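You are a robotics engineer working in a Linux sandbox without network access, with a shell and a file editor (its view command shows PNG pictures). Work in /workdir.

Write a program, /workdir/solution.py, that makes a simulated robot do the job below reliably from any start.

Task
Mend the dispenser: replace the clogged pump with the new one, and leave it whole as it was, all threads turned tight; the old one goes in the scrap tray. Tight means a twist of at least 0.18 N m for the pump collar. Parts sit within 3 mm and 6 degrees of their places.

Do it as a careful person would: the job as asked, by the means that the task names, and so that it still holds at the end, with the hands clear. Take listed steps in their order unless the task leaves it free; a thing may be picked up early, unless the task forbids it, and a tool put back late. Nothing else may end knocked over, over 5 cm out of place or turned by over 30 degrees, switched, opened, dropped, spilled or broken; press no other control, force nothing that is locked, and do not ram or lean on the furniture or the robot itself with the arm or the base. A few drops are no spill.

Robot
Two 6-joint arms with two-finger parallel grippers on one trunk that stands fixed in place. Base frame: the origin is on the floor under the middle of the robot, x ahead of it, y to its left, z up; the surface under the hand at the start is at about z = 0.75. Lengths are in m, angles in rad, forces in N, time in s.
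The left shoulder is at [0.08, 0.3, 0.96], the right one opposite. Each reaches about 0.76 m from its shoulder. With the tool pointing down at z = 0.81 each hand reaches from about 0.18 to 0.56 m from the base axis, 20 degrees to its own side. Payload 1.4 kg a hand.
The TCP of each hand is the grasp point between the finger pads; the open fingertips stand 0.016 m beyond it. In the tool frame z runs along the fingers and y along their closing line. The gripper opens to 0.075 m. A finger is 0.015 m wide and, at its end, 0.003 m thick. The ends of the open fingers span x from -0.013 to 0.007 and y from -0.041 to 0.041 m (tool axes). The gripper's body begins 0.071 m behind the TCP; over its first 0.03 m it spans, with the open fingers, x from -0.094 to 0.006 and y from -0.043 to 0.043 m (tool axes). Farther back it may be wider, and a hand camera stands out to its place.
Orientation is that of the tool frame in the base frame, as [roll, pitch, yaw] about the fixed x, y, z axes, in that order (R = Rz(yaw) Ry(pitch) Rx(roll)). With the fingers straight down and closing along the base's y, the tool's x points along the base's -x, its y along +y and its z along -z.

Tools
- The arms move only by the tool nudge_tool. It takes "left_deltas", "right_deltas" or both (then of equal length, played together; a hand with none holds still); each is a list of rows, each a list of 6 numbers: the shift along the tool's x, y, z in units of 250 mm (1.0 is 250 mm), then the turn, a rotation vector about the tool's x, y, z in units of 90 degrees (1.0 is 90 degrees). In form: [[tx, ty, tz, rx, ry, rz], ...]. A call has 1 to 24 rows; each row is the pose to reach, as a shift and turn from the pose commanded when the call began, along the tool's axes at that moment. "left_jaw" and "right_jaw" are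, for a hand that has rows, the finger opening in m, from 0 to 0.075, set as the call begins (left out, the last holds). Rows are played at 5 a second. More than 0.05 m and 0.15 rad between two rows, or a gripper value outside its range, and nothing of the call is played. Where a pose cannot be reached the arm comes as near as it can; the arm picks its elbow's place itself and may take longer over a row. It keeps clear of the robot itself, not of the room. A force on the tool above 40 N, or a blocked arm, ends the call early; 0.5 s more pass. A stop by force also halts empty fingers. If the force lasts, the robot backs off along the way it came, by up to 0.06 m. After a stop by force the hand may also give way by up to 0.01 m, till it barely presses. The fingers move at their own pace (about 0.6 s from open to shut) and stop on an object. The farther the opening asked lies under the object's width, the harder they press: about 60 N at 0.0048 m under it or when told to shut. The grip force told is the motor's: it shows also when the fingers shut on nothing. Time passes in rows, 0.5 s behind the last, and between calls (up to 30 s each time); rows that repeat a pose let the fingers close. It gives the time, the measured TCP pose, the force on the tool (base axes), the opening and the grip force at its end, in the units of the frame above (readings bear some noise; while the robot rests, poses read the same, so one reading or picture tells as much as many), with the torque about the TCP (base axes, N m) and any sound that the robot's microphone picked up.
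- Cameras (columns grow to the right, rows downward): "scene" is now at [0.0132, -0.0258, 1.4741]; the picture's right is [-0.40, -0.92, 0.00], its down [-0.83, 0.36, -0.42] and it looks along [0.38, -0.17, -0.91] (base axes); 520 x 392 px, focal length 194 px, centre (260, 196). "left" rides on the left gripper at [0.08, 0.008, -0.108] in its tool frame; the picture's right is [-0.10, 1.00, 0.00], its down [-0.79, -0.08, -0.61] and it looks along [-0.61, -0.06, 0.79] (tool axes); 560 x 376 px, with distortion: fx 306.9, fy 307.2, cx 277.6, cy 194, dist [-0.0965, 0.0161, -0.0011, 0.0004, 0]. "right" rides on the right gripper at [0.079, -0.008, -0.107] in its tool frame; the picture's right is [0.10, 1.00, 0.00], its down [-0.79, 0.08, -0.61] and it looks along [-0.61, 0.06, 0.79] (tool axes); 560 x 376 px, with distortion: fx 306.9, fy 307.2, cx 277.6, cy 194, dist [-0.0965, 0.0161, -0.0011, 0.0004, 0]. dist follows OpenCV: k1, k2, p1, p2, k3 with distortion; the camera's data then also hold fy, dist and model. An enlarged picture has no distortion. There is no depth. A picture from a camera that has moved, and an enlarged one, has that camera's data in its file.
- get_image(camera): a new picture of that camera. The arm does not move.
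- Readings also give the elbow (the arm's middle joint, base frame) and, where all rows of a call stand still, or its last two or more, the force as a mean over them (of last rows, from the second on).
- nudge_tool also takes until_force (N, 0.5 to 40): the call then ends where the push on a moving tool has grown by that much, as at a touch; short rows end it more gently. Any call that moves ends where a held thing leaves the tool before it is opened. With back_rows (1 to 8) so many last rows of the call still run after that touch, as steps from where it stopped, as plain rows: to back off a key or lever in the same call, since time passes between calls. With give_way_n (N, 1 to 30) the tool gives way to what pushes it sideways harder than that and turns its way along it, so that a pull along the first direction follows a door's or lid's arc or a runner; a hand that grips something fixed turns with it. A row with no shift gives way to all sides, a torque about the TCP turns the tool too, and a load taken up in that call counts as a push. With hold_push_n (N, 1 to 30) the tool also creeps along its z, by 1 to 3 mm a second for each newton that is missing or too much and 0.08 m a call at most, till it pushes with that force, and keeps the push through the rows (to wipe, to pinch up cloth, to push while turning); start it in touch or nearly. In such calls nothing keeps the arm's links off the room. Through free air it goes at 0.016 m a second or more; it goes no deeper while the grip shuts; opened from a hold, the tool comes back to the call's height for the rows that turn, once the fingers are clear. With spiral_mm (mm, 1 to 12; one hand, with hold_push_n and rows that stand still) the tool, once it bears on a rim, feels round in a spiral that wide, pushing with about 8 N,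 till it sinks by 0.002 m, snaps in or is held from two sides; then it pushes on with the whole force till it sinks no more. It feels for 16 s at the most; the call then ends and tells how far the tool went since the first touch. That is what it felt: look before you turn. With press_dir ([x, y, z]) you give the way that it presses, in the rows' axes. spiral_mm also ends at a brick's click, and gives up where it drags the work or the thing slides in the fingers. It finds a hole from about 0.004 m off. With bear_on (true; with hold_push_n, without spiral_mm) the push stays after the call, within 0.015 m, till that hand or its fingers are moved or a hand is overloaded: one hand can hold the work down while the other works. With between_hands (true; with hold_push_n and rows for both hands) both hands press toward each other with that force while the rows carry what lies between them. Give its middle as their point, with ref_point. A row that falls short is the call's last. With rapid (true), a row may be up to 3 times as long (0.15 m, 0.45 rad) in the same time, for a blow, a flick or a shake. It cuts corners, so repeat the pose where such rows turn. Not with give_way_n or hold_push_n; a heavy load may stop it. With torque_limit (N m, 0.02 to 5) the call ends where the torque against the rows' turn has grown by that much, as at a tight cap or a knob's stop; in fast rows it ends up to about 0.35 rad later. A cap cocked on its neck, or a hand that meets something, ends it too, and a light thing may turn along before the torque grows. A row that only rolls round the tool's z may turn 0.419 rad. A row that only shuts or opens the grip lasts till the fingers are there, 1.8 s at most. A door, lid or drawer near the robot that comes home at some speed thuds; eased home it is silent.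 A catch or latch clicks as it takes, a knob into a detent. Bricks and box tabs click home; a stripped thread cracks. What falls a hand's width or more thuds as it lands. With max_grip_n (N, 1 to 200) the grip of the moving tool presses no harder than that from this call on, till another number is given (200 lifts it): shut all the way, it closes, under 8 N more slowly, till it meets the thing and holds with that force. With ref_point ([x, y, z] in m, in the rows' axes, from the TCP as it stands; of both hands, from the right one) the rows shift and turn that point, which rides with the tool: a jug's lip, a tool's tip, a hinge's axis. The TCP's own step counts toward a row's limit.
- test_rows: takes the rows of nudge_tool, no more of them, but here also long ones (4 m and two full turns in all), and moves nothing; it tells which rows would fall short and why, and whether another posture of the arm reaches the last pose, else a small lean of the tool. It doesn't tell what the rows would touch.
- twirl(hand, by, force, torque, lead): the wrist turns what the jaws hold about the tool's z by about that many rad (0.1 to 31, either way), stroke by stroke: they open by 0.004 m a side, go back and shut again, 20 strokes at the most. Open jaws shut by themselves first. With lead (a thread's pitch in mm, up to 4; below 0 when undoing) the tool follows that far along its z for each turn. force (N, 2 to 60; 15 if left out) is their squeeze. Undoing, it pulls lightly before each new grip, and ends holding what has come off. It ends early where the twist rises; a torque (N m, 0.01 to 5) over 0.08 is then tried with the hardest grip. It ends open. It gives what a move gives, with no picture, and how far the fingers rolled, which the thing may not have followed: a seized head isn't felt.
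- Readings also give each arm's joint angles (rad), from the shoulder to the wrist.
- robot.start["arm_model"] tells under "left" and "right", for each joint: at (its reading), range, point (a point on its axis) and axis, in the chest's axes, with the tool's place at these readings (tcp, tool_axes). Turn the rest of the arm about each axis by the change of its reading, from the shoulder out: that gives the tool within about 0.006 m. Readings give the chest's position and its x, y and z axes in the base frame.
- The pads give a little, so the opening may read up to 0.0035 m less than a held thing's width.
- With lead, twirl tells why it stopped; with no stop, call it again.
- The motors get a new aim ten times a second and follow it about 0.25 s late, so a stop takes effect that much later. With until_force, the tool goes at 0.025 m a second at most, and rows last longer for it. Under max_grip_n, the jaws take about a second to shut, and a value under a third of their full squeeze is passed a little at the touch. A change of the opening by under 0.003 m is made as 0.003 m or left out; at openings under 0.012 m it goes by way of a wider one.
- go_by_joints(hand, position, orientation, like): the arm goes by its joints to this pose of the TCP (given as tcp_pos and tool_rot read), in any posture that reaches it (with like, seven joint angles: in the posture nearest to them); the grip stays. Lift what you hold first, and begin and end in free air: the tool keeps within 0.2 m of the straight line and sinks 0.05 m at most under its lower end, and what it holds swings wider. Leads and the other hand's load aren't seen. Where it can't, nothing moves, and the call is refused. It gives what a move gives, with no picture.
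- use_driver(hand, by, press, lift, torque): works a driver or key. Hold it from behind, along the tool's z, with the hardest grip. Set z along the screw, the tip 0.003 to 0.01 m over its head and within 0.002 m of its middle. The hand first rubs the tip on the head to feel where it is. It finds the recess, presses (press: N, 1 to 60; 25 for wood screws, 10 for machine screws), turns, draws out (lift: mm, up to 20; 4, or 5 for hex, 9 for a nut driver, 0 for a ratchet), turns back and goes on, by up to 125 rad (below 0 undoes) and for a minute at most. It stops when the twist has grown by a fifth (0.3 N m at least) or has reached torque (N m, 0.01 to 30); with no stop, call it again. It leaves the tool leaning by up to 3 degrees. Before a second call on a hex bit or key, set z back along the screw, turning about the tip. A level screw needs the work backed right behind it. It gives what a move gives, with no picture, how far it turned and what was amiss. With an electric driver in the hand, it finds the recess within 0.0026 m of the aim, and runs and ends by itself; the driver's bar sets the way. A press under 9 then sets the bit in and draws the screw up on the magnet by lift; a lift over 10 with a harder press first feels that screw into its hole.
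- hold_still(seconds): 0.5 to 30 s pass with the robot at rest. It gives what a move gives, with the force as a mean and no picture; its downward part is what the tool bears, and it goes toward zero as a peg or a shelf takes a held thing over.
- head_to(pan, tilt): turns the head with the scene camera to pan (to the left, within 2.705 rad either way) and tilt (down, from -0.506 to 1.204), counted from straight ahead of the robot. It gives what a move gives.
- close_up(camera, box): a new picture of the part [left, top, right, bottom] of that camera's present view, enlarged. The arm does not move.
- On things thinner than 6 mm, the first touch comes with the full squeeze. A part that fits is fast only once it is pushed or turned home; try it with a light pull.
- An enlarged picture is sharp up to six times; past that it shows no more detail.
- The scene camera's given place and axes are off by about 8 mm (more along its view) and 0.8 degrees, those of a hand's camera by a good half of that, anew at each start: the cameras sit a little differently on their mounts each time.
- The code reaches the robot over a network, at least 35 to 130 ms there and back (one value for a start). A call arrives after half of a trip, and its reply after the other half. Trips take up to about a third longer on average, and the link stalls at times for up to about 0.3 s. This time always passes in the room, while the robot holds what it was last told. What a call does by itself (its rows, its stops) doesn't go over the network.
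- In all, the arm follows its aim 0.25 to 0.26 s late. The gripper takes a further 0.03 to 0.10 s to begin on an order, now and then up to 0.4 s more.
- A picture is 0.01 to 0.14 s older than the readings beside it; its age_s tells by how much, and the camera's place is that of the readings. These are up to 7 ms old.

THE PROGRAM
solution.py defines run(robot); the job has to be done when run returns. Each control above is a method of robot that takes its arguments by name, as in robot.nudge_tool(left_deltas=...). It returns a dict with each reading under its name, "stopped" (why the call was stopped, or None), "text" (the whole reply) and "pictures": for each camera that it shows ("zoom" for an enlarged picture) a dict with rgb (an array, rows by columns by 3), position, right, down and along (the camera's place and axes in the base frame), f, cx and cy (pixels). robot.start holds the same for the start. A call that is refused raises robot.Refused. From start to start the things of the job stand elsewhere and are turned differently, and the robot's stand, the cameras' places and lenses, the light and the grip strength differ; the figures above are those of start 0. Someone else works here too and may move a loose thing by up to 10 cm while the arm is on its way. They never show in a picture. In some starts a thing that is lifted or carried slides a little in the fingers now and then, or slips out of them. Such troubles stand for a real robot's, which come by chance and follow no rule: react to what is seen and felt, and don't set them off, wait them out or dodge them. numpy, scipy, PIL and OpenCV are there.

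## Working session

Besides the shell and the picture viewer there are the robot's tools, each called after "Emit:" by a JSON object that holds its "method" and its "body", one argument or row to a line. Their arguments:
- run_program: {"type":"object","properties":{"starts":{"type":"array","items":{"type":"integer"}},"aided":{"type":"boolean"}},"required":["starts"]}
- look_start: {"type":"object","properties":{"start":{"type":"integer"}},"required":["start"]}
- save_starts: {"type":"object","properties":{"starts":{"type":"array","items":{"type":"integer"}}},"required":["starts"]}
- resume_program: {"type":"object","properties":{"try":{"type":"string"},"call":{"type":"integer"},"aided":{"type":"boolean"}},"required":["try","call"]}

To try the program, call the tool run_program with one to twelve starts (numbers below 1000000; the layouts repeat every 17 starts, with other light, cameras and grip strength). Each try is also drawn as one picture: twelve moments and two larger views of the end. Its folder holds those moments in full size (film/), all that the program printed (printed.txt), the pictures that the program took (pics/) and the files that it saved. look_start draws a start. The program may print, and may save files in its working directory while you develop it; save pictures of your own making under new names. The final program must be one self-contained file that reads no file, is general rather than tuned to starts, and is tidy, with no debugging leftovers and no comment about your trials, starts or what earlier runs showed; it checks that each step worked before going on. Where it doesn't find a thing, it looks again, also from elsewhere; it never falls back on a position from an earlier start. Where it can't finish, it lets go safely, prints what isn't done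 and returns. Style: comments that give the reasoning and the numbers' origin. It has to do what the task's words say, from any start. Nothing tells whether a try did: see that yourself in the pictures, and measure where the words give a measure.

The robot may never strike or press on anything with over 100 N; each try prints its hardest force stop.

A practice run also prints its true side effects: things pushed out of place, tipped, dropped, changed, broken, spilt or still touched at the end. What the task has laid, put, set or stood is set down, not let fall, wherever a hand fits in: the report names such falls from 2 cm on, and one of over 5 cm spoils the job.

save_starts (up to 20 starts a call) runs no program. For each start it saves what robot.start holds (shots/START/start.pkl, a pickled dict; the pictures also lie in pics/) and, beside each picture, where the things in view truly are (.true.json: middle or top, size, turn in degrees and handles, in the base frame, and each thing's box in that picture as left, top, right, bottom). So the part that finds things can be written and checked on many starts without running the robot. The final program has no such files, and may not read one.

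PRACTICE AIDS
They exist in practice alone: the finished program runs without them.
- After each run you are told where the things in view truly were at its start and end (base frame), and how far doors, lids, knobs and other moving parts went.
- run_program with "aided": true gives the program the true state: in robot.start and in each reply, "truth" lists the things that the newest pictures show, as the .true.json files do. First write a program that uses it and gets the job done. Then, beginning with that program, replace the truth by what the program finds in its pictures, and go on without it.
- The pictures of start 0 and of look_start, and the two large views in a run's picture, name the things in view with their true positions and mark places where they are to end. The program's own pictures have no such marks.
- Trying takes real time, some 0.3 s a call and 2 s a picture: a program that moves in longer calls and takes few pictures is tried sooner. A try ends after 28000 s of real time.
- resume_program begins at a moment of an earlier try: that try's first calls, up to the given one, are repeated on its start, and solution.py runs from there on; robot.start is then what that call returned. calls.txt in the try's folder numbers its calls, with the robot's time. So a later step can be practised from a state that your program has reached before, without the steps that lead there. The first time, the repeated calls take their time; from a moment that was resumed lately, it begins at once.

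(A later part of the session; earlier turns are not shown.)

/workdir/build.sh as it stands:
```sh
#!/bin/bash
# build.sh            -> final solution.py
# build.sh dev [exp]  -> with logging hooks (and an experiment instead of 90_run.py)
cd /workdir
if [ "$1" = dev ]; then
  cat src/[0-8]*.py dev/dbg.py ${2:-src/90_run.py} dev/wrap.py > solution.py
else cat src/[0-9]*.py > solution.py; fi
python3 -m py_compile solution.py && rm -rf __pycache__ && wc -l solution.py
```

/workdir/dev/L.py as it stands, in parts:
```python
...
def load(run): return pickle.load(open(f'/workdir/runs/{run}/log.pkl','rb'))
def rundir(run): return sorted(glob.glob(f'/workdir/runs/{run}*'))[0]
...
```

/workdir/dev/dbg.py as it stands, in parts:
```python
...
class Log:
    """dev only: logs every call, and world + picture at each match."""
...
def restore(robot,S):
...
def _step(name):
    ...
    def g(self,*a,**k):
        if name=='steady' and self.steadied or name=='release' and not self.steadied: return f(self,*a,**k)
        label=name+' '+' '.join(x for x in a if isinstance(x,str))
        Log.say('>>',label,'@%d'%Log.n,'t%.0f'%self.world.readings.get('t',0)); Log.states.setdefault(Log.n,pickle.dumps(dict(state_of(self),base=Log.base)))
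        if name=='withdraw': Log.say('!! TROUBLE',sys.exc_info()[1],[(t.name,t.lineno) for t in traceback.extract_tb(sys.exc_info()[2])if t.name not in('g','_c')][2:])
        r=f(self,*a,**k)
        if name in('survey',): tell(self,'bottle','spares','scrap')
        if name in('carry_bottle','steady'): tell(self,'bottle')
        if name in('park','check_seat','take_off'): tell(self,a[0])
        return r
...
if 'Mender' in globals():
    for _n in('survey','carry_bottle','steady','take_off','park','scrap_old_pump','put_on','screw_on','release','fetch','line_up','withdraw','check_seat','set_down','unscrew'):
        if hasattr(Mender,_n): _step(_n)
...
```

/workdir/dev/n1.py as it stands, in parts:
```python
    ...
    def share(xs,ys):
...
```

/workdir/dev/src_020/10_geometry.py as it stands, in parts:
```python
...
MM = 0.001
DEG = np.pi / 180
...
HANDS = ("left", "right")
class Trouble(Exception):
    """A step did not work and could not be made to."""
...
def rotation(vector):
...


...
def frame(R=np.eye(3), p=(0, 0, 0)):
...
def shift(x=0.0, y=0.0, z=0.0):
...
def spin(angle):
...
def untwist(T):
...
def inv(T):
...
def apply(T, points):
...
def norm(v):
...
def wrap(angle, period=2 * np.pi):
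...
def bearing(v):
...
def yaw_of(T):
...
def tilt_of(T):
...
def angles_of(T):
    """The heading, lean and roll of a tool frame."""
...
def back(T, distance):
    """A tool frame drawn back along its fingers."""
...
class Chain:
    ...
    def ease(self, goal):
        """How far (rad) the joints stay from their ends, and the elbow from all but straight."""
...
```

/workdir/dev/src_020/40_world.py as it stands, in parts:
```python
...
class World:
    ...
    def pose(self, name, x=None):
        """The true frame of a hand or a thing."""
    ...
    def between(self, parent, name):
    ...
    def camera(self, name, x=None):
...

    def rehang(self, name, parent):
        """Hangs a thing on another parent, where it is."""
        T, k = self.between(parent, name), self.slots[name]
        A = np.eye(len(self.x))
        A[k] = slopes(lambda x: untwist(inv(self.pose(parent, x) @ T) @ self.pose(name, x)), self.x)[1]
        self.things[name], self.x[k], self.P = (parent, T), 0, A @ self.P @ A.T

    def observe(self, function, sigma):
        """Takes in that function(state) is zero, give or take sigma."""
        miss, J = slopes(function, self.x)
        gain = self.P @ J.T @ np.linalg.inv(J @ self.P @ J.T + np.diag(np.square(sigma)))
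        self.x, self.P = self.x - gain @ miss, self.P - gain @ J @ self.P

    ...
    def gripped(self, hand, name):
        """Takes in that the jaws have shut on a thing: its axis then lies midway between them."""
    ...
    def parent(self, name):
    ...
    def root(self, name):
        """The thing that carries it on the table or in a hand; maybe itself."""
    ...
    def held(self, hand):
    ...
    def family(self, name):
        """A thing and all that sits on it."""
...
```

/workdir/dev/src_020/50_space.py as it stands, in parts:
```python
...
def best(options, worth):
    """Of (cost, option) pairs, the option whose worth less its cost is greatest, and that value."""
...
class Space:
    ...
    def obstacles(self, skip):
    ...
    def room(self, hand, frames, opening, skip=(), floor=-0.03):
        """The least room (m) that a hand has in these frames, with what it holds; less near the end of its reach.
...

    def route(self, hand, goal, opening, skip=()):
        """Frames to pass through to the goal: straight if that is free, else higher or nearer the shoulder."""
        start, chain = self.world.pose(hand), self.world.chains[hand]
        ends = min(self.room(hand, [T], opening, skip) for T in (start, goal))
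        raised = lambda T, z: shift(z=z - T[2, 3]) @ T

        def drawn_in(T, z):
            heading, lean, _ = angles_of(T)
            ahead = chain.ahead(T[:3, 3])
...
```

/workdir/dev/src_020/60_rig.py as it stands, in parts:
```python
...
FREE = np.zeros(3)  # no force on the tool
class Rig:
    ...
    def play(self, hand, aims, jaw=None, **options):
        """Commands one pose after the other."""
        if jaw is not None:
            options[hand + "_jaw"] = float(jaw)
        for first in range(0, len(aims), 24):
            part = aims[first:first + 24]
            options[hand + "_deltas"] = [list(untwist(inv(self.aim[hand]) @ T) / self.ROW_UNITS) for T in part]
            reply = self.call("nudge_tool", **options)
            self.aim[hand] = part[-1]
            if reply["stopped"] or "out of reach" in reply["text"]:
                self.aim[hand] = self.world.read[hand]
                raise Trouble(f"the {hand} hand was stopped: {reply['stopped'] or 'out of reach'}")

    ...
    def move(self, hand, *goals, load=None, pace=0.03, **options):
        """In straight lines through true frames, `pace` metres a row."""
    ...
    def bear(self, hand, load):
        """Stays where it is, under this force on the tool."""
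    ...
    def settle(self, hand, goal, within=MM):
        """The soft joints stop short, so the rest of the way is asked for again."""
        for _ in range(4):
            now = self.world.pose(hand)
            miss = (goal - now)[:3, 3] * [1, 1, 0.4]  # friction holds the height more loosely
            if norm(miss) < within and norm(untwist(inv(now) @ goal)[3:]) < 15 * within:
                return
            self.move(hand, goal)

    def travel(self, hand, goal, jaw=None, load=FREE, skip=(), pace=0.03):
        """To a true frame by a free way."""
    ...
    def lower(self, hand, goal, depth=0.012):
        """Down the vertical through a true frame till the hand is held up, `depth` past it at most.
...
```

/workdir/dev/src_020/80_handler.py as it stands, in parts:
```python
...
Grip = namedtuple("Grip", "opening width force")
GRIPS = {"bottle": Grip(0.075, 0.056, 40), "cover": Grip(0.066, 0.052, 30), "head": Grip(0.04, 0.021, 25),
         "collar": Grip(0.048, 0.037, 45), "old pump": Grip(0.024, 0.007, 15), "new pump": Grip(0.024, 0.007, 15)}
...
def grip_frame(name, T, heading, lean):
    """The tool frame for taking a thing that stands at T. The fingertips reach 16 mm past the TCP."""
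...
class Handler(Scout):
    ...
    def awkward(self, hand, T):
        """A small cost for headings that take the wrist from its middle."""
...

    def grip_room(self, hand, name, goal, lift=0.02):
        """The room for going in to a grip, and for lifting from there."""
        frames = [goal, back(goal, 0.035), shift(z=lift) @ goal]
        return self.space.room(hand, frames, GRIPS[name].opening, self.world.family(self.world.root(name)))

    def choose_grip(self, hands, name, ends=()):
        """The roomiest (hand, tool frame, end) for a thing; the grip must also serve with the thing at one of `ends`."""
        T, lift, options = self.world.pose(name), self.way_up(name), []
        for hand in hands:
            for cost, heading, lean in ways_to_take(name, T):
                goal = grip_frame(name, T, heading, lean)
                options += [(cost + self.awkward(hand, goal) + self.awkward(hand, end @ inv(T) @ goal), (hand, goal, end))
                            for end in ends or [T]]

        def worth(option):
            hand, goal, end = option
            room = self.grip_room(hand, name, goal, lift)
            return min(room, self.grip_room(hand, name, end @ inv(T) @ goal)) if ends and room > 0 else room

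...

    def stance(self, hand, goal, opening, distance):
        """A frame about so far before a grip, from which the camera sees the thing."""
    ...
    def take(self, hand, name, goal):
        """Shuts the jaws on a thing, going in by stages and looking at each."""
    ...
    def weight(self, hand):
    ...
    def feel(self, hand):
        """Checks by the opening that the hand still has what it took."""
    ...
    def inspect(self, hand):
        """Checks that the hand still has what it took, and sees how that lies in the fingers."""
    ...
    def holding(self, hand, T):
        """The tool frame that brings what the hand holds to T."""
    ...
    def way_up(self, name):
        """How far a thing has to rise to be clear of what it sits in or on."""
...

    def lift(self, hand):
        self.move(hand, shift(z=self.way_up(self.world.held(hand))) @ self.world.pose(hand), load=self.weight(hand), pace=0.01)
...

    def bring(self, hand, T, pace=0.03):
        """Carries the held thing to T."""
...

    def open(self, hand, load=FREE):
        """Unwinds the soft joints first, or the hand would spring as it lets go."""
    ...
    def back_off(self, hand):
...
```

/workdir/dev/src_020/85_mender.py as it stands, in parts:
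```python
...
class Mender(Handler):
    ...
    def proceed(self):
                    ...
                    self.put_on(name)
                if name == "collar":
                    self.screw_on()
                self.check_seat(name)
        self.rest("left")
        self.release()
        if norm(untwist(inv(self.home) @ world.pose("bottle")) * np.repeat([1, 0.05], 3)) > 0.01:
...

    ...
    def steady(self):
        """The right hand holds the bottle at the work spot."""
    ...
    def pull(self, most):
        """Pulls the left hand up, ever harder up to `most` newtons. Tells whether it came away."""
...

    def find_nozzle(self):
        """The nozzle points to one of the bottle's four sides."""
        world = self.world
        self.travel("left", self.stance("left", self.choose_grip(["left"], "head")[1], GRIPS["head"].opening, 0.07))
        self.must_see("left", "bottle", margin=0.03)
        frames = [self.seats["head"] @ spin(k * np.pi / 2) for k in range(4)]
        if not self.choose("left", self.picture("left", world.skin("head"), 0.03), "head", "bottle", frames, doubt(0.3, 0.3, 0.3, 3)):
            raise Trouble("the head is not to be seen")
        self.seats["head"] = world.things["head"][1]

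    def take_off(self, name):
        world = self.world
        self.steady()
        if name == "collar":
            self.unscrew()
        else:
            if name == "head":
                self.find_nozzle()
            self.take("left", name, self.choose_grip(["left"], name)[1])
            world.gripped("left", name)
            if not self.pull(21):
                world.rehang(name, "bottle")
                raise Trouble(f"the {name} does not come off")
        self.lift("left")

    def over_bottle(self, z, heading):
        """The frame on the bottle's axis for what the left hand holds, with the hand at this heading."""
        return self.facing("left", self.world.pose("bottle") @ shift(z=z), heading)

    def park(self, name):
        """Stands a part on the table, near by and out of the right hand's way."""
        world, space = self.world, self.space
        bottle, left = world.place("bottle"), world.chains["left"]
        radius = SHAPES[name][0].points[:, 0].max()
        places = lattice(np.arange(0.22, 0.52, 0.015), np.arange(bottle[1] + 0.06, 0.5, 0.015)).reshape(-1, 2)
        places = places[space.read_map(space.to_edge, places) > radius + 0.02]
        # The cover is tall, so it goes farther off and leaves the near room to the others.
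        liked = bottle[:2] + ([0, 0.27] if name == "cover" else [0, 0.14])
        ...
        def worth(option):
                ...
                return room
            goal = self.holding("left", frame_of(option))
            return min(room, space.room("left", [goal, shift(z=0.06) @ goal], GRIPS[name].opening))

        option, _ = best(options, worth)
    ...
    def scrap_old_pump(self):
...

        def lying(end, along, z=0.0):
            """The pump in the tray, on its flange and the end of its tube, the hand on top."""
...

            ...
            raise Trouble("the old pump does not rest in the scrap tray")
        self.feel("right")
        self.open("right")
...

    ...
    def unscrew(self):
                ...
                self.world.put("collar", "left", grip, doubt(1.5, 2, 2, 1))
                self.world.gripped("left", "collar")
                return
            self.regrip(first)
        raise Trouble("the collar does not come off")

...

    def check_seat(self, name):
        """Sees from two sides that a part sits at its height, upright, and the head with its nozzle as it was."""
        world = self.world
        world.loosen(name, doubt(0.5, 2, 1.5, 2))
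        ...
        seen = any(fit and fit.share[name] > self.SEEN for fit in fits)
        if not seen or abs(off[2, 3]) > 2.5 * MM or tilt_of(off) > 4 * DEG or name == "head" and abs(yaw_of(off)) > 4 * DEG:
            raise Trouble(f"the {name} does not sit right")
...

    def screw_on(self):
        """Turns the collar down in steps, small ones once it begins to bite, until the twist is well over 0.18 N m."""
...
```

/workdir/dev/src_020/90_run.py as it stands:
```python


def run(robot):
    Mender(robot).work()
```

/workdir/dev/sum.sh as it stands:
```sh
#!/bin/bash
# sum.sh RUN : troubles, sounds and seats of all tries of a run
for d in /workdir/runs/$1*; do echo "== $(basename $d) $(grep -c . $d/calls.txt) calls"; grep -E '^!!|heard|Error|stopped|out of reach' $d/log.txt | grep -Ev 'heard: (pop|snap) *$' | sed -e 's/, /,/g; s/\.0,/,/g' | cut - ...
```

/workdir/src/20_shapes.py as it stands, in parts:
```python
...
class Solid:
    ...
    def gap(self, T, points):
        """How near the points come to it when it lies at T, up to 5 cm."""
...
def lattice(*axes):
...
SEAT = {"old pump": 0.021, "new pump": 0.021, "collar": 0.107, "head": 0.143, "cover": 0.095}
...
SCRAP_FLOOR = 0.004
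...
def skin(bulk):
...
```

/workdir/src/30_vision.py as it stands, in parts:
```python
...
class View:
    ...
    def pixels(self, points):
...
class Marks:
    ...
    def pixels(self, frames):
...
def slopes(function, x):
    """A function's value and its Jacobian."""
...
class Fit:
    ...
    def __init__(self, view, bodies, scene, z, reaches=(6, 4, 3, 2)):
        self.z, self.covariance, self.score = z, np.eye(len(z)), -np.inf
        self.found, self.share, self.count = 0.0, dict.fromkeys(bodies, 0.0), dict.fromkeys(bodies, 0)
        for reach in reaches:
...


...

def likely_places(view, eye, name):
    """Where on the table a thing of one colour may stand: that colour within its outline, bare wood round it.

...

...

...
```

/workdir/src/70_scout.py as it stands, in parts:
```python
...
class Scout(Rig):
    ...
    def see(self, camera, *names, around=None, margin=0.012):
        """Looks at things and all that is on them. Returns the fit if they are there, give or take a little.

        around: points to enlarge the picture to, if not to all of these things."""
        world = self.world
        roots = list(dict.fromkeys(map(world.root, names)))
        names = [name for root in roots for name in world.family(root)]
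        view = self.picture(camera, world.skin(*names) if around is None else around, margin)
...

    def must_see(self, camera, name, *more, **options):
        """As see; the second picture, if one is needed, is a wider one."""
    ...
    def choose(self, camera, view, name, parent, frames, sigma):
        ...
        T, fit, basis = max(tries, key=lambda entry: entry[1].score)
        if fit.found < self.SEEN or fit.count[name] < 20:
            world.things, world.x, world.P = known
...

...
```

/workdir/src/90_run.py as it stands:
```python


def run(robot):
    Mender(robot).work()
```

```bash
cd /workdir; cat > dev/ed.py <<'E'
def edit(name,*pairs):
    import glob
    p=glob.glob(f'/workdir/src/{name}*')[0]; s=open(p).read()
    for a,b in zip(pairs[::2],pairs[1::2]):
        if isinstance(a,tuple):
            i=s.index(a[0]); j=s.index(a[1],i+1) if a[1] else len(s); s=s[:i]+b+s[j:]
        else:
            assert s.count(a)==1,(name,s.count(a),a); s=s.replace(a,b)
    open(p,'w').write(s)
E
cd dev; python3 - <<'E'
from ed import edit
edit('30',
"        self.z, self.covariance, self.score = z, np.eye(len(z)), -np.inf\n","        self.view, self.z, self.covariance, self.score = view, z, np.eye(len(z)), -np.inf\n",
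"def likely_places(",'''def nozzle_turn(view, T):
    """How far a head at T (camera axes) is to be turned to have its nozzle where the picture has it, or None.

    From some sides the nozzle is black on black, but its top always has the very shade of the head's top."""
    colours = lambda points: view.colours(view.pixels(apply(T, points * MM)))
    own = np.median(colours(lattice([-5, 0, 5], [-5, 0, 5], [22])[:, :, 0]), (0, 1))
    turns = np.arange(-180, 180, 2) * DEG

    def alike(xs, ys):
        points = lattice(xs, ys, [20]).reshape(-1, 3)
        ratios = np.log((colours(np.array([apply(spin(turn), points) for turn in turns])) + 8) / (own + 8))
        shade = ratios.mean(2)
        return np.exp(-(shade / 0.25) ** 2 - (norm(ratios - shade[..., None]) / 0.1) ** 2).mean(1)

    across, along = np.arange(-2, 3), np.arange(-18, -12)
    votes = alike(across, along) * (1 - (2 * alike([-4.5, 4.5], along) + alike(across, [-22])) / 3)
    top, off = votes.max(), wrap(turns - turns[votes.argmax()])
    if top < max(0.35, 2 * votes[np.abs(off) > 30 * DEG].max()):
        return None
    return turns[votes.argmax()] + np.average(off, weights=np.maximum(votes - top / 2, 0))


def likely_places(''')
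edit('40',
('    def rehang(','    def observe('),'''    def rehang(self, name, parent, turn=0.0):
        """Hangs a thing on another parent, where it is; turned about its axis if so told."""
        S, k = spin(turn), self.slots[name]
        T, A = self.between(parent, name) @ S, np.eye(len(self.x))
        A[k] = slopes(lambda x: untwist(inv(self.pose(parent, x) @ T) @ self.pose(name, x) @ S), self.x)[1]
        self.things[name], self.x[k], self.P = (parent, T), 0, A @ self.P @ A.T

''')
edit('50',
"    def route(",'''    def sight(self, hand, T, skip):
        """The room round the line from a hand's camera to its fingers, as far as things are concerned."""
        line = apply(T, np.linspace(0.2, 1, 9)[:, None] * self.world.mounts[hand][:3, 3])
        return min(solid.gap(F, line) for solid, F in self.obstacles([*skip, *HANDS]))

    def route(''')
edit('60',
'''                self.aim[hand] = self.world.read[hand]
''','''                # A stop leaves both hands commanded to where they are.
                self.aim.update({h: self.world.read[h] for h in (HANDS if reply["stopped"] else [hand])})
''',
'''            self.move(hand, goal)

''','''            if norm(self.world.readings[hand + "_contact_force"]) > 14:  # friction and the bottle give up to 10 N
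                self.bear(hand, FREE)
                raise Trouble(f"something is in the {hand} hand's way")
            self.move(hand, goal)

''')
edit('70',
"        if fit.found < self.SEEN or fit.count[name] < 20:","        if fit.found < self.SEEN or fit.share[name] < self.SEEN or fit.count[name] < 20:")
edit('80',
"Grip(0.075, 0.056, 40)","Grip(0.075, 0.0575, 40)",
('    def grip_room(','    def choose_grip('),'''    def grip_room(self, hand, name, goal, lift=0.02):
        """The room for going in to a grip, for lifting from there, and for the camera to see it."""
        frames, skip = [goal, back(goal, 0.035), shift(z=lift) @ goal], self.world.family(self.world.root(name))
        sight = self.space.sight(hand, goal, skip) + 5 * MM
        return sight if sight < 0 else min(sight, self.space.room(hand, frames, GRIPS[name].opening, skip))

''',
('    def lift(','    def bring('),'''    def lift(self, hand, start=None):
        """Lifts the held thing clear, up the vertical through the tool frame `start`."""
        now = self.world.pose(hand)
        start = now if start is None else shift(z=now[2, 3] - start[2, 3]) @ start
        self.move(hand, start, shift(z=self.way_up(self.world.held(hand))) @ start, load=self.weight(hand), pace=0.01)
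        self.inspect(hand)

''')
edit('85',
('    def find_nozzle(','    def over_bottle('),'''    def find_nozzle(self):
        """Looks at the head, from other sides if need be, till it is plain where its nozzle points."""
        world, tried = self.world, []
        for _ in range(4):
            T = world.pose("head")
            if tried or norm(world.place("left") - T[:3, 3]) > 0.09:
                options = [(self.awkward("left", goal) + sum(0.01 * (1 + np.cos(heading - old)) ** 2 for old in tried), goal)
                           for heading in np.arange(0, 360, 15) * DEG for goal in [grip_frame("head", T, heading, 12 * DEG)]]
                goal, _ = best(options, lambda goal: self.grip_room("left", "head", back(goal, 0.03)))
                self.travel("left", self.stance("left", goal, GRIPS["head"].opening, 0.06), jaw=GRIPS["head"].opening)
                self.must_see("left", "head", margin=0.035)
            tried.append(angles_of(world.pose("left"))[0])
            view = self.must_see("left", "head", around=world.skin("head"), margin=0.02).view
            turn = nozzle_turn(view, inv(world.camera("left")) @ world.pose("head"))
            if turn is not None:
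                world.rehang("head", world.parent("head"), turn)
                return
        raise Trouble("the head's nozzle is not to be seen")

    def take_off(self, name):
        world = self.world
        self.steady()
        if name == "collar":
            return self.unscrew()
        if name == "head":  # it turns at a touch, but its place is with the nozzle over a side of the bottle
            self.find_nozzle()
            turn = yaw_of(world.between("bottle", "head"))
            self.seats["head"] = shift(z=SEAT["head"]) @ spin(turn - wrap(turn, np.pi / 2))
        self.take("left", name, self.choose_grip(["left"], name)[1])
        world.gripped("left", name)
        start = world.pose("left")
        if not self.pull(21):
            world.rehang(name, "bottle")
            raise Trouble(f"the {name} does not come off")
        self.lift("left", start)

''',
'''                self.world.gripped("left", "collar")
                return
''','''                self.world.gripped("left", "collar")
                return self.lift("left")
''',
'''            goal = self.holding("left", frame_of(option))
            return min(room, space.room("left", [goal, shift(z=0.06) @ goal], GRIPS[name].opening))
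''','''            return min(room, self.grip_room("left", name, self.holding("left", frame_of(option)), 0.06))
''',
('        def lying(','        self.feel("right")'),'''        def lying(place, z=0.0):
            """The pump in the tray, on its flange and the end of its tube, the hand on top but for a roll."""
            x, y, turn, roll = place
            pump = world.pose("scrap") @ shift(x, y, SCRAP_FLOOR + z + 0.009) @ spin(turn)
            pump = pump @ frame(rotation([0, 83.6 * DEG, 0])) @ shift(z=-0.068)
            fingers = world.between("old pump", "right")[:3, 2]
            return pump @ spin(roll - bearing(fingers))

        # The tray's floor is 183 by 113 mm: these places leave 10 mm or more round the pump.
        places = [(x, y, end + skew * DEG, roll * DEG) for x in (-0.012, 0, 0.012) for end in (0, np.pi)
                  for y, skew in ((0, 0), (0, 15), (0, -15), (0, 30), (0, -30), (0.022, 0), (-0.022, 0))
                  for roll in (0, -15, 15)]
        hand_at = lambda place, z=0.0: self.holding("right", lying(place, z))
        options = [(np.abs([x, y, wrap(turn, np.pi), roll]) @ [0.15, 0.1, 0.005, 0.02]
                    + self.awkward("right", hand_at((x, y, turn, roll))), (x, y, turn, roll))
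                   for x, y, turn, roll in places]
        worth = lambda place: self.space.room("right", [hand_at(place, z) for z in (0.012, 0.06)],
                                              GRIPS["old pump"].opening, ["scrap"])
        place, _ = best(options, worth)
        if worth(place) < -3 * MM:
            raise Trouble("the scrap tray is out of reach")
        self.bring("right", lying(place, 0.06))
        self.must_see("right", "scrap", margin=0.03)
        self.bring("right", lying(place, 0.025))
        self.see("right", "scrap")
        if abs(self.lower("right", hand_at(place))) > 0.01:
            raise Trouble("the old pump does not rest in the scrap tray")
''',
'''        world = self.world
        ends = [world.pose("bottle") @ self.seats[name]] * (name == "head")
''','''        world, ends = self.world, []
        if name == "head":
            self.find_nozzle()
            ends = [world.pose("bottle") @ self.seats[name]]
''',
'''                if name == "collar":
                    self.screw_on()
''','''                if name == "collar":
                    self.screw_on()
                if name == "head":
                    self.aim_nozzle()
''',
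'''    def check_seat(self, name):
        """Sees from two sides that a part sits at its height, upright, and the head with its nozzle as it was."""
''','''    def aim_nozzle(self):
        """Turns the head on its stem till the nozzle points as it did, to a third of the 6 degrees allowed."""
        world = self.world
        for left in range(3, -1, -1):
            self.find_nozzle()
            off = yaw_of(inv(self.seats["head"]) @ world.between("bottle", "head"))
            if abs(off) < (2 if left else 4) * DEG:
                return
            if left:
                end = world.pose("head") @ spin(-np.clip(off, -np.pi / 2, np.pi / 2))
                self.take("left", "head", self.choose_grip(["left"], "head", [end])[1])
                world.rehang("head", "left")
                self.move("left", self.holding("left", end))
                self.settle("left", self.holding("left", end))
                self.open("left")
                world.rehang("head", "bottle")
                self.back_off("left")
        raise Trouble("the nozzle does not point as it did")

    def check_seat(self, name):
        """Sees from two sides that a part sits at its height, and upright."""
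''',
''' or tilt_of(off) > 4 * DEG or name == "head" and abs(yaw_of(off)) > 4 * DEG:''',''' or tilt_of(off) > 4 * DEG:''')
E
sed -i "s/'set_down','unscrew'):/'set_down','unscrew','find_nozzle','aim_nozzle'):/; s/if name in('park','check_seat','take_off'): tell(self,a\[0\])/if name in('park','check_seat','take_off'): tell(self,a[0])\n        if name=='find_nozzle': tell(self,'head','bottle')/" dbg.py; cd ..; ./build.sh dev
cat > dev/d7.py <<'E'
from L import *
# scrap placement plan from a saved state
class R:
    class Refused(Exception): pass
S=pickle.loads(pickle.load(open(rundir('020_start3')+'/states.pkl','rb'))[245]); m=restore(R,S); Log.say=lambda *a:0
def bring(h,T): 
    g=m.holding(h,T); print(g[:3,3],np.array(angles_of(g))/DEG,m.world.chains[h].ease(g)); raise SystemExit
m.bring=bring; t=time.time()
try: m.scrap_old_pump()
finally: print(time.time()-t)
E
cd dev; python3 d7.py
```

```text
1895 solution.py
[ 0.5  -0.34  0.84] [ 76.55 -13.09  -0.01] 0.4135899895858605
0.1280810832977295
```

Emit:
{"method": "run_program", "body": {
  "starts": [0,1,2,3,4,5,7,8],
  "aided": true
}}

```text
start 0: the program ran to its end; ended at 726 s after 566 calls; force stops 0; side effects: disp head is still touched; picture: runs/021_start0/film.png
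truly, at the start (base frame, m): hand wash dispenser middle [0.384, -0.127, 0.81], turned -57.0 degrees; new pump middle [0.422, 0.195, 0.826], turned -82.0 degrees; pump head middle [0.38, -0.129, 0.904], turned -57.0 degrees; pump collar middle [0.384, -0.127, 0.867], turned -57.0 degrees; dust cover middle [0.384, -0.127, 0.884], turned -57.0 degrees; disp scrap top [0.345, -0.354, 0.754], turned -127.0 degrees; scrap tray middle [0.345, -0.354, 0.759], turned -127.0 degrees; green spares tray middle [0.422, 0.195, 0.793], turned -82.0 degrees; crumpled wet wipe middle [0.594, -0.326, 0.762], its own corners [[0.528, -0.287, 0.778], [0.56, -0.363, 0.753], [0.63, -0.38, 0.77], [0.619, -0.283, 0.753]], 54% lying open; pack of wet wipes middle [0.64, -0.442, 0.759]; plastic basket middle [0.673, -0.393, 0.788], turned -90.0 degrees; folded wet wipe middle [0.708, -0.32, 0.755], its own corners [[0.675, -0.282, 0.753], [0.674, -0.282, 0.753], [0.675, -0.283, 0.754], [0.676, -0.282, 0.754]], 27% lying open; leaflet middle [0.634, -0.027, 0.883], turned -85.0 degrees
truly, at the end (base frame, m): hand wash dispenser middle [0.315, 0.135, 0.81], turned -105.0 degrees; new pump middle [0.316, 0.135, 0.839], turned -134.0 degrees; pump head middle [0.197, 0.397, 1.017], turned -35.0 degrees; pump collar middle [0.315, 0.135, 0.867], turned 140.0 degrees; dust cover middle [0.367, 0.307, 0.789], turned -73.0 degrees; green spares tray middle [0.422, 0.195, 0.793], turned -82.0 degrees; leaflet middle [0.634, -0.027, 0.883], turned -85.0 degrees; scrap tray middle [0.345, -0.354, 0.759], turned -127.0 degrees
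the scrap is not to be seen; looking again
the left hand was stopped: out of reach; looking again
something holds the left hand back; looking again
something holds the left hand back; looking again

start 1: the program ran to its end; ended at 55 s after 38 calls; force stops 0; side effects: none; picture: runs/021_start1/film.png
truly, at the start (base frame, m): hand wash dispenser middle [0.407, 0.029, 0.81], turned -51.0 degrees; new pump middle [0.49, 0.33, 0.826], turned -56.0 degrees; pump head middle [0.404, 0.027, 0.904], turned -51.0 degrees; pump collar middle [0.407, 0.029, 0.867], turned -51.0 degrees; dust cover middle [0.407, 0.029, 0.884], turned -51.0 degrees; disp scrap top [0.433, -0.36, 0.754], turned -69.0 degrees; scrap tray middle [0.433, -0.36, 0.759], turned -69.0 degrees; green spares tray middle [0.49, 0.33, 0.793], turned -56.0 degrees; crumpled wet wipe middle [0.694, -0.226, 0.762], its own corners [[0.628, -0.187, 0.778], [0.66, -0.263, 0.753], [0.73, -0.28, 0.77], [0.719, -0.183, 0.753]], 54% lying open; fresh wet wipe middle [0.74, -0.341, 0.76], its own corners [[0.664, -0.322, 0.76], [0.665, -0.36, 0.76], [0.815, -0.36, 0.76], [0.814, -0.322, 0.76]], 65% lying open; pack of wet wipes middle [0.74, -0.342, 0.759]; plastic basket middle [0.773, -0.293, 0.788], turned -90.0 degrees; leaflet middle [0.75, 0.085, 0.883], turned -85.0 degrees; folded wet wipe middle [0.808, -0.22, 0.755], its own corners [[0.775, -0.182, 0.753], [0.774, -0.182, 0.753], [0.775, -0.183, 0.754], [0.776, -0.182, 0.754]], 27% lying open; dish cloth middle [0.643, -0.642, 0.751], its own corners [[0.548, -0.543, 0.751], [0.543, -0.731, 0.751], [0.731, -0.738, 0.751], [0.737, -0.55, 0.751]], 100% lying open
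truly, at the end (base frame, m): hand wash dispenser middle [0.407, 0.029, 0.81], turned -51.0 degrees; new pump middle [0.49, 0.33, 0.826], turned -56.0 degrees; pump head middle [0.404, 0.027, 0.904], turned -51.0 degrees; pump collar middle [0.407, 0.029, 0.867], turned -51.0 degrees; dust cover middle [0.407, 0.029, 0.884], turned -51.0 degrees; disp scrap top [0.433, -0.36, 0.754], turned -69.0 degrees; scrap tray middle [0.433, -0.36, 0.759], turned -69.0 degrees; green spares tray middle [0.49, 0.33, 0.793], turned -56.0 degrees
the bottle is not to be seen; looking again
the bottle is not to be seen; looking again
the bottle is not to be seen; looking again
the bottle is not to be seen; looking again

start 2: the program ran to its end; ended at 792 s after 652 calls; force stops 0; side effects: none; picture: runs/021_start2/film.png
truly, at the start (base frame, m): hand wash dispenser middle [0.459, 0.171, 0.81], turned -164.0 degrees; new pump middle [0.447, 0.327, 0.826], turned -67.0 degrees; pump head middle [0.458, 0.175, 0.904], turned -164.0 degrees; pump collar middle [0.459, 0.171, 0.867], turned -164.0 degrees; dust cover middle [0.459, 0.171, 0.884], turned -164.0 degrees; clogged pump middle [0.459, 0.171, 0.839], turned -164.0 degrees; disp scrap top [0.367, -0.294, 0.754], turned -105.0 degrees; green spares tray middle [0.446, 0.327, 0.793], turned -67.0 degrees; scrap tray middle [0.367, -0.294, 0.759], turned -105.0 degrees; crumpled wet wipe middle [0.644, -0.226, 0.762], its own corners [[0.578, -0.187, 0.778], [0.61, -0.263, 0.753], [0.68, -0.28, 0.77], [0.669, -0.183, 0.753]], 54% lying open; fresh wet wipe middle [0.69, -0.341, 0.76], its own corners [[0.614, -0.322, 0.76], [0.615, -0.36, 0.76], [0.765, -0.36, 0.76], [0.764, -0.322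, 0.76]], 65% lying open; pack of wet wipes middle [0.69, -0.342, 0.759]; plastic basket middle [0.723, -0.293, 0.788], turned -90.0 degrees; leaflet middle [0.719, 0.16, 0.883], turned -90.0 degrees; folded wet wipe middle [0.758, -0.22, 0.755], its own corners [[0.725, -0.182, 0.753], [0.724, -0.182, 0.753], [0.725, -0.183, 0.754], [0.726, -0.182, 0.754]], 27% lying open; dish cloth middle [0.593, -0.642, 0.751], its own corners [[0.498, -0.543, 0.751], [0.493, -0.731, 0.751], [0.681, -0.738, 0.751], [0.687, -0.55, 0.751]], 100% lying open
truly, at the end (base frame, m): hand wash dispenser middle [0.457, 0.169, 0.81], turned -162.0 degrees; new pump middle [0.458, 0.168, 0.839], turned -120.0 degrees; pump head middle [0.457, 0.172, 0.904], turned -160.0 degrees; pump collar middle [0.457, 0.169, 0.867], turned 156.0 degrees; dust cover middle [0.457, 0.169, 0.884], turned 172.0 degrees; clogged pump middle [0.361, -0.299, 0.764], turned 171.0 degrees; disp scrap top [0.368, -0.295, 0.754], turned -105.0 degrees; scrap tray middle [0.368, -0.295, 0.759], turned -105.0 degrees; green spares tray middle [0.446, 0.328, 0.793], turned -67.0 degrees

start 3: the program ran to its end; ended at 989 s after 762 calls; force stops 0; side effects: disp bottle is still touched; picture: runs/021_start3/film.png
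truly, at the start (base frame, m): hand wash dispenser middle [0.434, -0.132, 0.81], turned -73.0 degrees; new pump middle [0.547, 0.206, 0.826], turned -64.0 degrees; pump head middle [0.43, -0.133, 0.904], turned -73.0 degrees; pump collar middle [0.434, -0.132, 0.867], turned -73.0 degrees; dust cover middle [0.434, -0.132, 0.884], turned -73.0 degrees; clogged pump middle [0.434, -0.132, 0.839], turned -73.0 degrees; disp scrap top [0.478, -0.396, 0.754], turned -74.0 degrees; scrap tray middle [0.478, -0.396, 0.759], turned -74.0 degrees; green spares tray middle [0.547, 0.206, 0.793], turned -64.0 degrees; crumpled wet wipe middle [0.694, -0.326, 0.762], its own corners [[0.628, -0.287, 0.778], [0.66, -0.363, 0.753], [0.73, -0.38, 0.77], [0.719, -0.283, 0.753]], 54% lying open; pack of wet wipes middle [0.74, -0.442, 0.759]; plastic basket middle [0.773, -0.393, 0.788], turned -90.0 degrees; folded wet wipe middle [0.808, -0.32, 0.755], its own corners [[0.775, -0.282, 0.753], [0.774, -0.282, 0.753], [0.775, -0.283, 0.754], [0.776, -0.282, 0.754]], 27% lying open; leaflet middle [0.754, 0.03, 0.883], turned -93.0 degrees
truly, at the end (base frame, m): hand wash dispenser middle [0.36, 0.141, 0.811], turned -54.0 degrees; new pump middle [0.361, 0.141, 0.839], turned -76.0 degrees; pump head middle [0.358, 0.138, 0.904], turned -52.0 degrees; pump collar middle [0.36, 0.141, 0.867], turned 3.0 degrees; dust cover middle [0.36, 0.141, 0.884], turned -123.0 degrees; clogged pump middle [0.473, -0.4, 0.764], turned -6.0 degrees; disp scrap top [0.478, -0.397, 0.754], turned -74.0 degrees; green spares tray middle [0.547, 0.206, 0.793], turned -64.0 degrees; leaflet middle [0.754, 0.03, 0.883], turned -93.0 degrees
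the scrap is not to be seen; looking again
the cover does not sit right; looking again
the cover does not sit right; looking again
the left hand was stopped: out of reach; looking again

start 4: the program ran to its end; ended at 125 s after 95 calls; force stops 0; side effects: disp bottle on the floor; disp pump old on the floor; disp collar on the floor; disp head on the floor; disp cover on the floor; picture: runs/021_start4/film.png
truly, at the start (base frame, m): hand wash dispenser middle [0.5, 0.136, 0.81], turned -47.0 degrees; pump head middle [0.496, 0.133, 0.904], turned -47.0 degrees; pump collar middle [0.5, 0.136, 0.867], turned -47.0 degrees; dust cover middle [0.5, 0.136, 0.884], turned -47.0 degrees; clogged pump middle [0.5, 0.136, 0.839], turned -47.0 degrees; disp scrap top [0.452, -0.176, 0.754], turned -101.0 degrees; green spares tray middle [0.508, 0.401, 0.793], turned -125.0 degrees; scrap tray middle [0.452, -0.176, 0.759], turned -101.0 degrees; leaflet middle [0.724, 0.231, 0.883], turned -88.0 degrees; crumpled wet wipe middle [0.694, -0.176, 0.762], its own corners [[0.628, -0.137, 0.778], [0.66, -0.213, 0.753], [0.73, -0.23, 0.77], [0.719, -0.133, 0.753]], 54% lying open; fresh wet wipe middle [0.74, -0.291, 0.76], its own corners [[0.664, -0.272, 0.76], [0.665, -0.31, 0.76], [0.815, -0.31, 0.76], [0.814, -0.272, 0.76]], 65% lying open; pack of wet wipes middle [0.74, -0.292, 0.759]; plastic basket middle [0.773, -0.243, 0.788], turned -90.0 degrees; dish cloth middle [0.643, -0.592, 0.751], its own corners [[0.548, -0.493, 0.751], [0.543, -0.681, 0.751], [0.731, -0.688, 0.751], [0.737, -0.5, 0.751]], 100% lying open; folded wet wipe middle [0.808, -0.17, 0.755], its own corners [[0.775, -0.132, 0.753], [0.774, -0.132, 0.753], [0.775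, -0.133, 0.754], [0.776, -0.132, 0.754]], 27% lying open
truly, at the end (base frame, m): hand wash dispenser middle [-1.193, -1.053, 0.029], turned -175.0 degrees; new pump middle [0.508, 0.401, 0.826], turned -125.0 degrees; pump head middle [-1.063, -0.712, 0.011], turned 10.0 degrees; pump collar middle [-1.188, -1.11, 0.029], turned -175.0 degrees; dust cover middle [-1.544, 0.549, 0.027], turned -66.0 degrees; clogged pump middle [-1.191, -1.082, 0.028], turned -175.0 degrees; disp scrap top [0.452, -0.176, 0.754], turned -101.0 degrees; green spares tray middle [0.508, 0.401, 0.793], turned -125.0 degrees; scrap tray middle [0.452, -0.176, 0.759], turned -101.0 degrees
truly, parts that move: foot talc flip lid turns from 0 (shut) to 150 (open) degrees: -0 at the start, -0 to -0 on the way, -0 at the end
the scrap is not to be seen; looking again
the left hand was stopped: out of reach; looking again
the bottle is not to be seen; looking again
the bottle is not to be seen; looking again

start 5: the program ran to its end; ended at 541 s after 401 calls; force stops 0; side effects: none; picture: runs/021_start5/film.png
truly, at the start (base frame, m): hand wash dispenser middle [0.435, 0.193, 0.81], turned -123.0 degrees; new pump middle [0.483, 0.355, 0.826], turned -76.0 degrees; pump head middle [0.432, 0.195, 0.904], turned -123.0 degrees; pump collar middle [0.435, 0.193, 0.867], turned -123.0 degrees; dust cover middle [0.435, 0.193, 0.884], turned -123.0 degrees; clogged pump middle [0.435, 0.193, 0.839], turned -123.0 degrees; disp scrap top [0.457, -0.265, 0.754], turned -91.0 degrees; green spares tray middle [0.483, 0.354, 0.793], turned -76.0 degrees; scrap tray middle [0.457, -0.265, 0.759], turned -91.0 degrees; crumpled wet wipe middle [0.644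, -0.226, 0.762], its own corners [[0.578, -0.187, 0.778], [0.61, -0.263, 0.753], [0.68, -0.28, 0.77], [0.669, -0.183, 0.753]], 54% lying open; fresh wet wipe middle [0.69, -0.341, 0.76], its own corners [[0.614, -0.322, 0.76], [0.615, -0.36, 0.76], [0.765, -0.36, 0.76], [0.764, -0.322, 0.76]], 65% lying open; pack of wet wipes middle [0.69, -0.342, 0.759]; leaflet middle [0.693, 0.123, 0.883], turned -87.0 degrees; plastic basket middle [0.723, -0.293, 0.788], turned -90.0 degrees; folded wet wipe middle [0.758, -0.22, 0.755], its own corners [[0.725, -0.182, 0.753], [0.724, -0.182, 0.753], [0.725, -0.183, 0.754], [0.726, -0.182, 0.754]], 27% lying open; dish cloth middle [0.593, -0.642, 0.751], its own corners [[0.498, -0.543, 0.751], [0.493, -0.731, 0.751], [0.681, -0.738, 0.751], [0.687, -0.55, 0.751]], 100% lying open
truly, at the end (base frame, m): hand wash dispenser middle [0.367, 0.148, 0.81], turned -143.0 degrees; new pump middle [0.367, 0.149, 0.839], turned -117.0 degrees; pump head middle [0.355, 0.286, 0.761], turned -94.0 degrees; pump collar middle [0.403, 0.24, 0.76], turned -157.0 degrees; dust cover middle [0.342, 0.406, 0.789], turned -139.0 degrees; clogged pump middle [0.452, -0.267, 0.764], turned -174.0 degrees; disp scrap top [0.457, -0.265, 0.754], turned -91.0 degrees; green spares tray middle [0.483, 0.353, 0.793], turned -76.0 degrees; leaflet middle [0.693, 0.123, 0.883], turned -87.0 degrees; scrap tray middle [0.457, -0.265, 0.759], turned -91.0 degrees
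the scrap is not to be seen; looking again
the bottle does not rest on the table; looking again
the new pump does not sit right; looking again
the jaws read 13 mm on the new pump; looking again

start 7: the program ran to its end; ended at 972 s after 716 calls; force stops 0; side effects: none; picture: runs/021_start7/film.png
truly, at the start (base frame, m): hand wash dispenser middle [0.3, 0.167, 0.81], turned -66.0 degrees; new pump middle [0.397, 0.393, 0.826], turned -59.0 degrees; pump head middle [0.296, 0.165, 0.904], turned -66.0 degrees; pump collar middle [0.3, 0.167, 0.867], turned -66.0 degrees; dust cover middle [0.3, 0.167, 0.884], turned -66.0 degrees; disp scrap top [0.347, -0.179, 0.754], turned -85.0 degrees; green spares tray middle [0.397, 0.393, 0.793], turned -59.0 degrees; scrap tray middle [0.347, -0.179, 0.759], turned -85.0 degrees; leaflet middle [0.648, 0.222, 0.883], turned -92.0 degrees; crumpled wet wipe middle [0.594, -0.176, 0.762], its own corners [[0.528, -0.137, 0.778], [0.56, -0.213, 0.753], [0.63, -0.23, 0.77], [0.619, -0.133, 0.753]], 54% lying open; fresh wet wipe middle [0.64, -0.291, 0.76], its own corners [[0.564, -0.272, 0.76], [0.565, -0.31, 0.76], [0.715, -0.31, 0.76], [0.714, -0.272, 0.76]], 65% lying open; pack of wet wipes middle [0.64, -0.292, 0.759]; plastic basket middle [0.673, -0.243, 0.788], turned -90.0 degrees; dish cloth middle [0.543, -0.592, 0.751], its own corners [[0.448, -0.493, 0.751], [0.443, -0.681, 0.751], [0.631, -0.688, 0.751], [0.637, -0.5, 0.751]], 100% lying open; folded wet wipe middle [0.708, -0.17, 0.755], its own corners [[0.675, -0.132, 0.753], [0.674, -0.132, 0.753], [0.675, -0.133, 0.754], [0.676, -0.132, 0.754]], 27% lying open; elbow rub bottle middle [0.801, 0.171, 0.815], turned -94.0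 degrees
truly, at the end (base frame, m): hand wash dispenser middle [0.305, 0.168, 0.81], turned -66.0 degrees; new pump middle [0.305, 0.168, 0.839], turned -29.0 degrees; pump head middle [0.301, 0.167, 0.904], turned -65.0 degrees; pump collar middle [0.305, 0.168, 0.867], turned -117.0 degrees; dust cover middle [0.305, 0.168, 0.884], turned -100.0 degrees; clogged pump middle [0.342, -0.182, 0.764], turned -170.0 degrees; disp scrap top [0.347, -0.179, 0.754], turned -85.0 degrees; green spares tray middle [0.398, 0.393, 0.793], turned -60.0 degrees; scrap tray middle [0.347, -0.179, 0.759], turned -85.0 degrees; dish cloth middle [0.543, -0.592, 0.751], its own corners [[0.448, -0.493, 0.751], [0.443, -0.681, 0.751], [0.631, -0.688, 0.751], [0.637, -0.5, 0.751]], 100% lying open
the cover does not rest on the table; looking again
the cover does not rest on the table; looking again
the cover does not rest on the table; looking again

start 8: the program ran to its end; ended at 877 s after 649 calls; force stops 0; side effects: disp head is still touched; picture: runs/021_start8/film.png
truly, at the start (base frame, m): hand wash dispenser middle [0.341, -0.074, 0.81], turned -81.0 degrees; new pump middle [0.409, 0.167, 0.826], turned -57.0 degrees; pump head middle [0.337, -0.074, 0.904], turned -81.0 degrees; pump collar middle [0.341, -0.074, 0.867], turned -81.0 degrees; dust cover middle [0.341, -0.074, 0.884], turned -81.0 degrees; disp scrap top [0.332, -0.357, 0.754], turned -88.0 degrees; scrap tray middle [0.332, -0.357, 0.759], turned -88.0 degrees; green spares tray middle [0.409, 0.167, 0.793], turned -57.0 degrees; crumpled wet wipe middle [0.594, -0.326, 0.762], its own corners [[0.528, -0.287, 0.778], [0.56, -0.363, 0.753], [0.63, -0.38, 0.77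], [0.619, -0.283, 0.753]], 54% lying open; pack of wet wipes middle [0.64, -0.442, 0.759]; plastic basket middle [0.673, -0.393, 0.788], turned -90.0 degrees; leaflet middle [0.643, 0.093, 0.883], turned -84.0 degrees; folded wet wipe middle [0.708, -0.32, 0.755], its own corners [[0.675, -0.282, 0.753], [0.674, -0.282, 0.753], [0.675, -0.283, 0.754], [0.676, -0.282, 0.754]], 27% lying open
truly, at the end (base frame, m): hand wash dispenser middle [0.36, 0.069, 0.81], turned 28.0 degrees; new pump middle [0.36, 0.069, 0.839], turned 11.0 degrees; pump head middle [0.338, 0.16, 0.97], turned 7.0 degrees; pump collar middle [0.36, 0.069, 0.867], turned -18.0 degrees; dust cover middle [0.359, 0.307, 0.789], turned -75.0 degrees; green spares tray middle [0.409, 0.167, 0.793], turned -57.0 degrees; leaflet middle [0.643, 0.093, 0.883], turned -84.0 degrees; scrap tray middle [0.331, -0.356, 0.759], turned -88.0 degrees
the scrap is not to be seen; looking again
the left hand was stopped: out of reach; looking again
the left hand was stopped: out of reach; looking again
the left hand was stopped: out of reach; looking again
```

```bash
cd /workdir; dev/sum.sh 021 250 7 | grep -v 'scrap is not' | sed 's/approached as far.*row/row/'; for s in 0 3 4 5 8; do grep -m7 'look scene' runs/021_start$s/log.txt | cut -c1-70 | tr '\n' ';' | sed 's/look scene//g; s/  */ /g'; echo; done
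```

```text
== 021_start0 566 calls
 #555 t711 nudge l 3x[17.6,11,16.7,-7.4,2.9,-7.7]  p [368.5,86.3,912.3] F [3.2,5.6,7.7] Mz -0.86 w 21.0 g 24 left hand out of reach,row 3: the arm would meet the other arm; short by 0.006 m and 0.035 rad) | th
!! TROUBLE the left hand was stopped: out of reach [('put_on',1713),('<lambda>',1702),('move',1019),('play',999)]
!! TROUBLE something holds the left hand back [('rest',1199),('travel',1042)]
!! TROUBLE something holds the left hand back [('rest',1199),('travel',1042)]
== 021_start1 38 calls
!! TROUBLE the bottle is not to be seen []
!! TROUBLE the bottle is not to be seen []
!! TROUBLE the bottle is not to be seen []
!! TROUBLE the bottle is not to be seen []
== 021_start2 652 calls
== 021_start3 762 calls
!! TROUBLE the cover does not sit right [('check_seat',1754)]
!! TROUBLE the cover does not sit right [('check_seat',1754)]
 #758 t983 nudge l 1x[-2.9,-0.7,4.7,-0.4,-1.5,-0.5]  p [353.6,144.5,912.9] F [1,2.6,14.2] Mz -0.22 w 66.3 g 0 left hand out of reach,row 1: the arm would meet the other arm; short by 0.004 m and 0.017 rad) | t
!! TROUBLE the left hand was stopped: out of reach [('put_on',1698),('fetch',1664),('take',1257),('settle',1035),('move',1019),('play',999)]
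 #762 t988 nudge r 9x[-55,9,4.1,-1.2,-9.3,4.5]  p [342.9,132.5,825.8] F [-0.2,0.8,-0.1] Mz 0.0 w 57.3 g 34 right hand out of reach,row 7: the arm would meet the other arm; short by 0.004 m and 0.017 rad)
== 021_start4 95 calls
 #69 t87 nudge l 1x[-4.3,4.2,10.2,-1.9,-1.9,0.6]  p [349.6,137.6,923.2] F [-2.2,-1.9,12.0] Mz 0.12 w 66.0 g 0 left hand out of reach,row 1: the arm would meet the other arm; short by 0.004 m and 0.017 rad) | t
!! TROUBLE the left hand was stopped: out of reach [('take_off',1533),('take',1257),('settle',1035),('move',1019),('play',999)]
 #73 t93 nudge r 10x[-55.3,9.1,3.8,-0.8,-9,5.0]  p [337.5,132.3,827.8] F [0.4,0.6,-1.2] Mz -0.02 w 57.3 g 32 right hand out of reach,row 8: the arm would meet the other arm; short by 0.004 m and 0.017 rad)
!! TROUBLE the bottle is not to be seen []
 #85 t114 nudge r 1x[0,0,0,0,0,0.0] {'right_jaw': 0.075} p [252,-412.4,999.5] F [0,-1.2,0.3] Mz 0.0 w 75.0 g 0 heard: thud,thud,thud,thud
 #86 t116 nudge r 7x[0.6,1.8,-43.6,0.8,0.8,-0.7]  p [241.8,-401.8,1040.4] F [-0.6,0.9,-1.6] Mz 0.02 w 75.0 g 0 heard: thud
== 021_start5 401 calls
!! TROUBLE the bottle does not rest on the table [('take_off',1526),('steady',1478),('carry_bottle',1468),('set_down',1326)]
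!! TROUBLE the new pump does not sit right [('check_seat',1754)]
!! TROUBLE the jaws read 13 mm on the new pump [('put_on',1698),('fetch',1664),('take',1258),('shut',1263)]
== 021_start7 716 calls
!! TROUBLE the cover does not rest on the table [('park',1568),('set_down',1326)]
!! TROUBLE the cover does not rest on the table [('park',1568),('set_down',1326)]
!! TROUBLE the cover does not rest on the table [('park',1568),('set_down',1326)]
== 021_start8 649 calls
 #559 t734 nudge l 2x[23.3,17.4,17.5,-5.2,4.8,2.2]  p [361.6,60.2,911.5] F [1.2,2,6.8] Mz -0.11 w 20.8 g 25 left hand out of reach,row 2: the arm would meet the other arm; short by 0.013 m and 0.052 rad) | the
!! TROUBLE the left hand was stopped: out of reach [('put_on',1713),('<lambda>',1702),('move',1019),('play',999)]
 #613 t818 nudge l 15x[110,-346.2,19.8,-31.7,2.1,-71.1]  p [326,175.6,945.9] F [-1.7,1.6,-1.7] Mz -0.03 w 20.8 g 24 left hand out of reach,row 10: joint 6 at its end (1 is at the shoulder); short by 0.017 m a
!! TROUBLE the left hand was stopped: out of reach [('put_on',1699),('line_up',1685),('bring',1307),('travel',1040),('move',1019),('play',999)]
 #644 t870 nudge l 15x[110.3,-348.4,19.6,-31.6,2.1,-70.7]  p [334.2,166.3,959.4] F [-1,0.3,-0.2] Mz -0.04 w 20.8 g 24 left hand out of reach,row 10: joint 6 at its end (1 is at the shoulder); short by 0.015 m
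!! TROUBLE the left hand was stopped: out of reach [('put_on',1699),('line_up',1685),('bring',1307),('travel',1040),('move',1019),('play',999)]
 #7 x3.8 z2 0 scrap 0.03/30; #7 x3.8 z2 0 scrap 0.00/28; #7 x3.8 z2 0 scrap 0.00/30; #7 x3.8 z2 0 scrap 0.19/27; #7 x3.8 z2 0 scrap 0.06/18; #7 x3.8 z2 0 scrap 0.00/0; #8 x3.0 z2 0 scrap 0.02/155;
 #7 x4.7 z2 0 scrap 0.00/40; #7 x4.7 z2 0 scrap 0.00/46; #7 x4.7 z2 0 scrap 0.00/39; #7 x4.7 z2 0 scrap 0.00/36; #7 x4.7 z2 0 scrap 0.00/32; #7 x4.7 z2 0 scrap 0.00/28; #8 x4.7 z2 0 scrap 0.00/166;
 #7 x4.1 z2 0 scrap 0.00/0; #7 x4.1 z2 0 scrap 0.00/0; #7 x4.1 z2 0 scrap 0.00/0; #7 x4.1 z2 0 scrap 0.00/0; #7 x4.1 z2 0 scrap 0.00/0; #7 x4.1 z2 0 scrap 0.00/0; #8 x4.2 z2 0 scrap 0.00/147;
 #7 x3.9 z2 0 scrap 0.04/51; #7 x3.9 z2 0 scrap 0.02/53; #7 x3.9 z2 0 scrap 0.00/57; #7 x3.9 z2 0 scrap 0.03/67; #7 x3.9 z2 0 scrap 0.04/72; #7 x3.9 z2 0 scrap 0.06/72; #8 x3.9 z2 0 scrap 0.00/149;
 #7 x3.6 z2 0 scrap 0.00/41; #7 x3.6 z2 0 scrap 0.00/45; #7 x3.6 z2 0 scrap 0.00/51; #7 x3.6 z2 0 scrap 0.08/52; #7 x3.6 z2 0 scrap 0.06/51; #7 x3.6 z2 0 scrap 0.04/49; #8 x3.7 z2 0 scrap 0.02/202;
```

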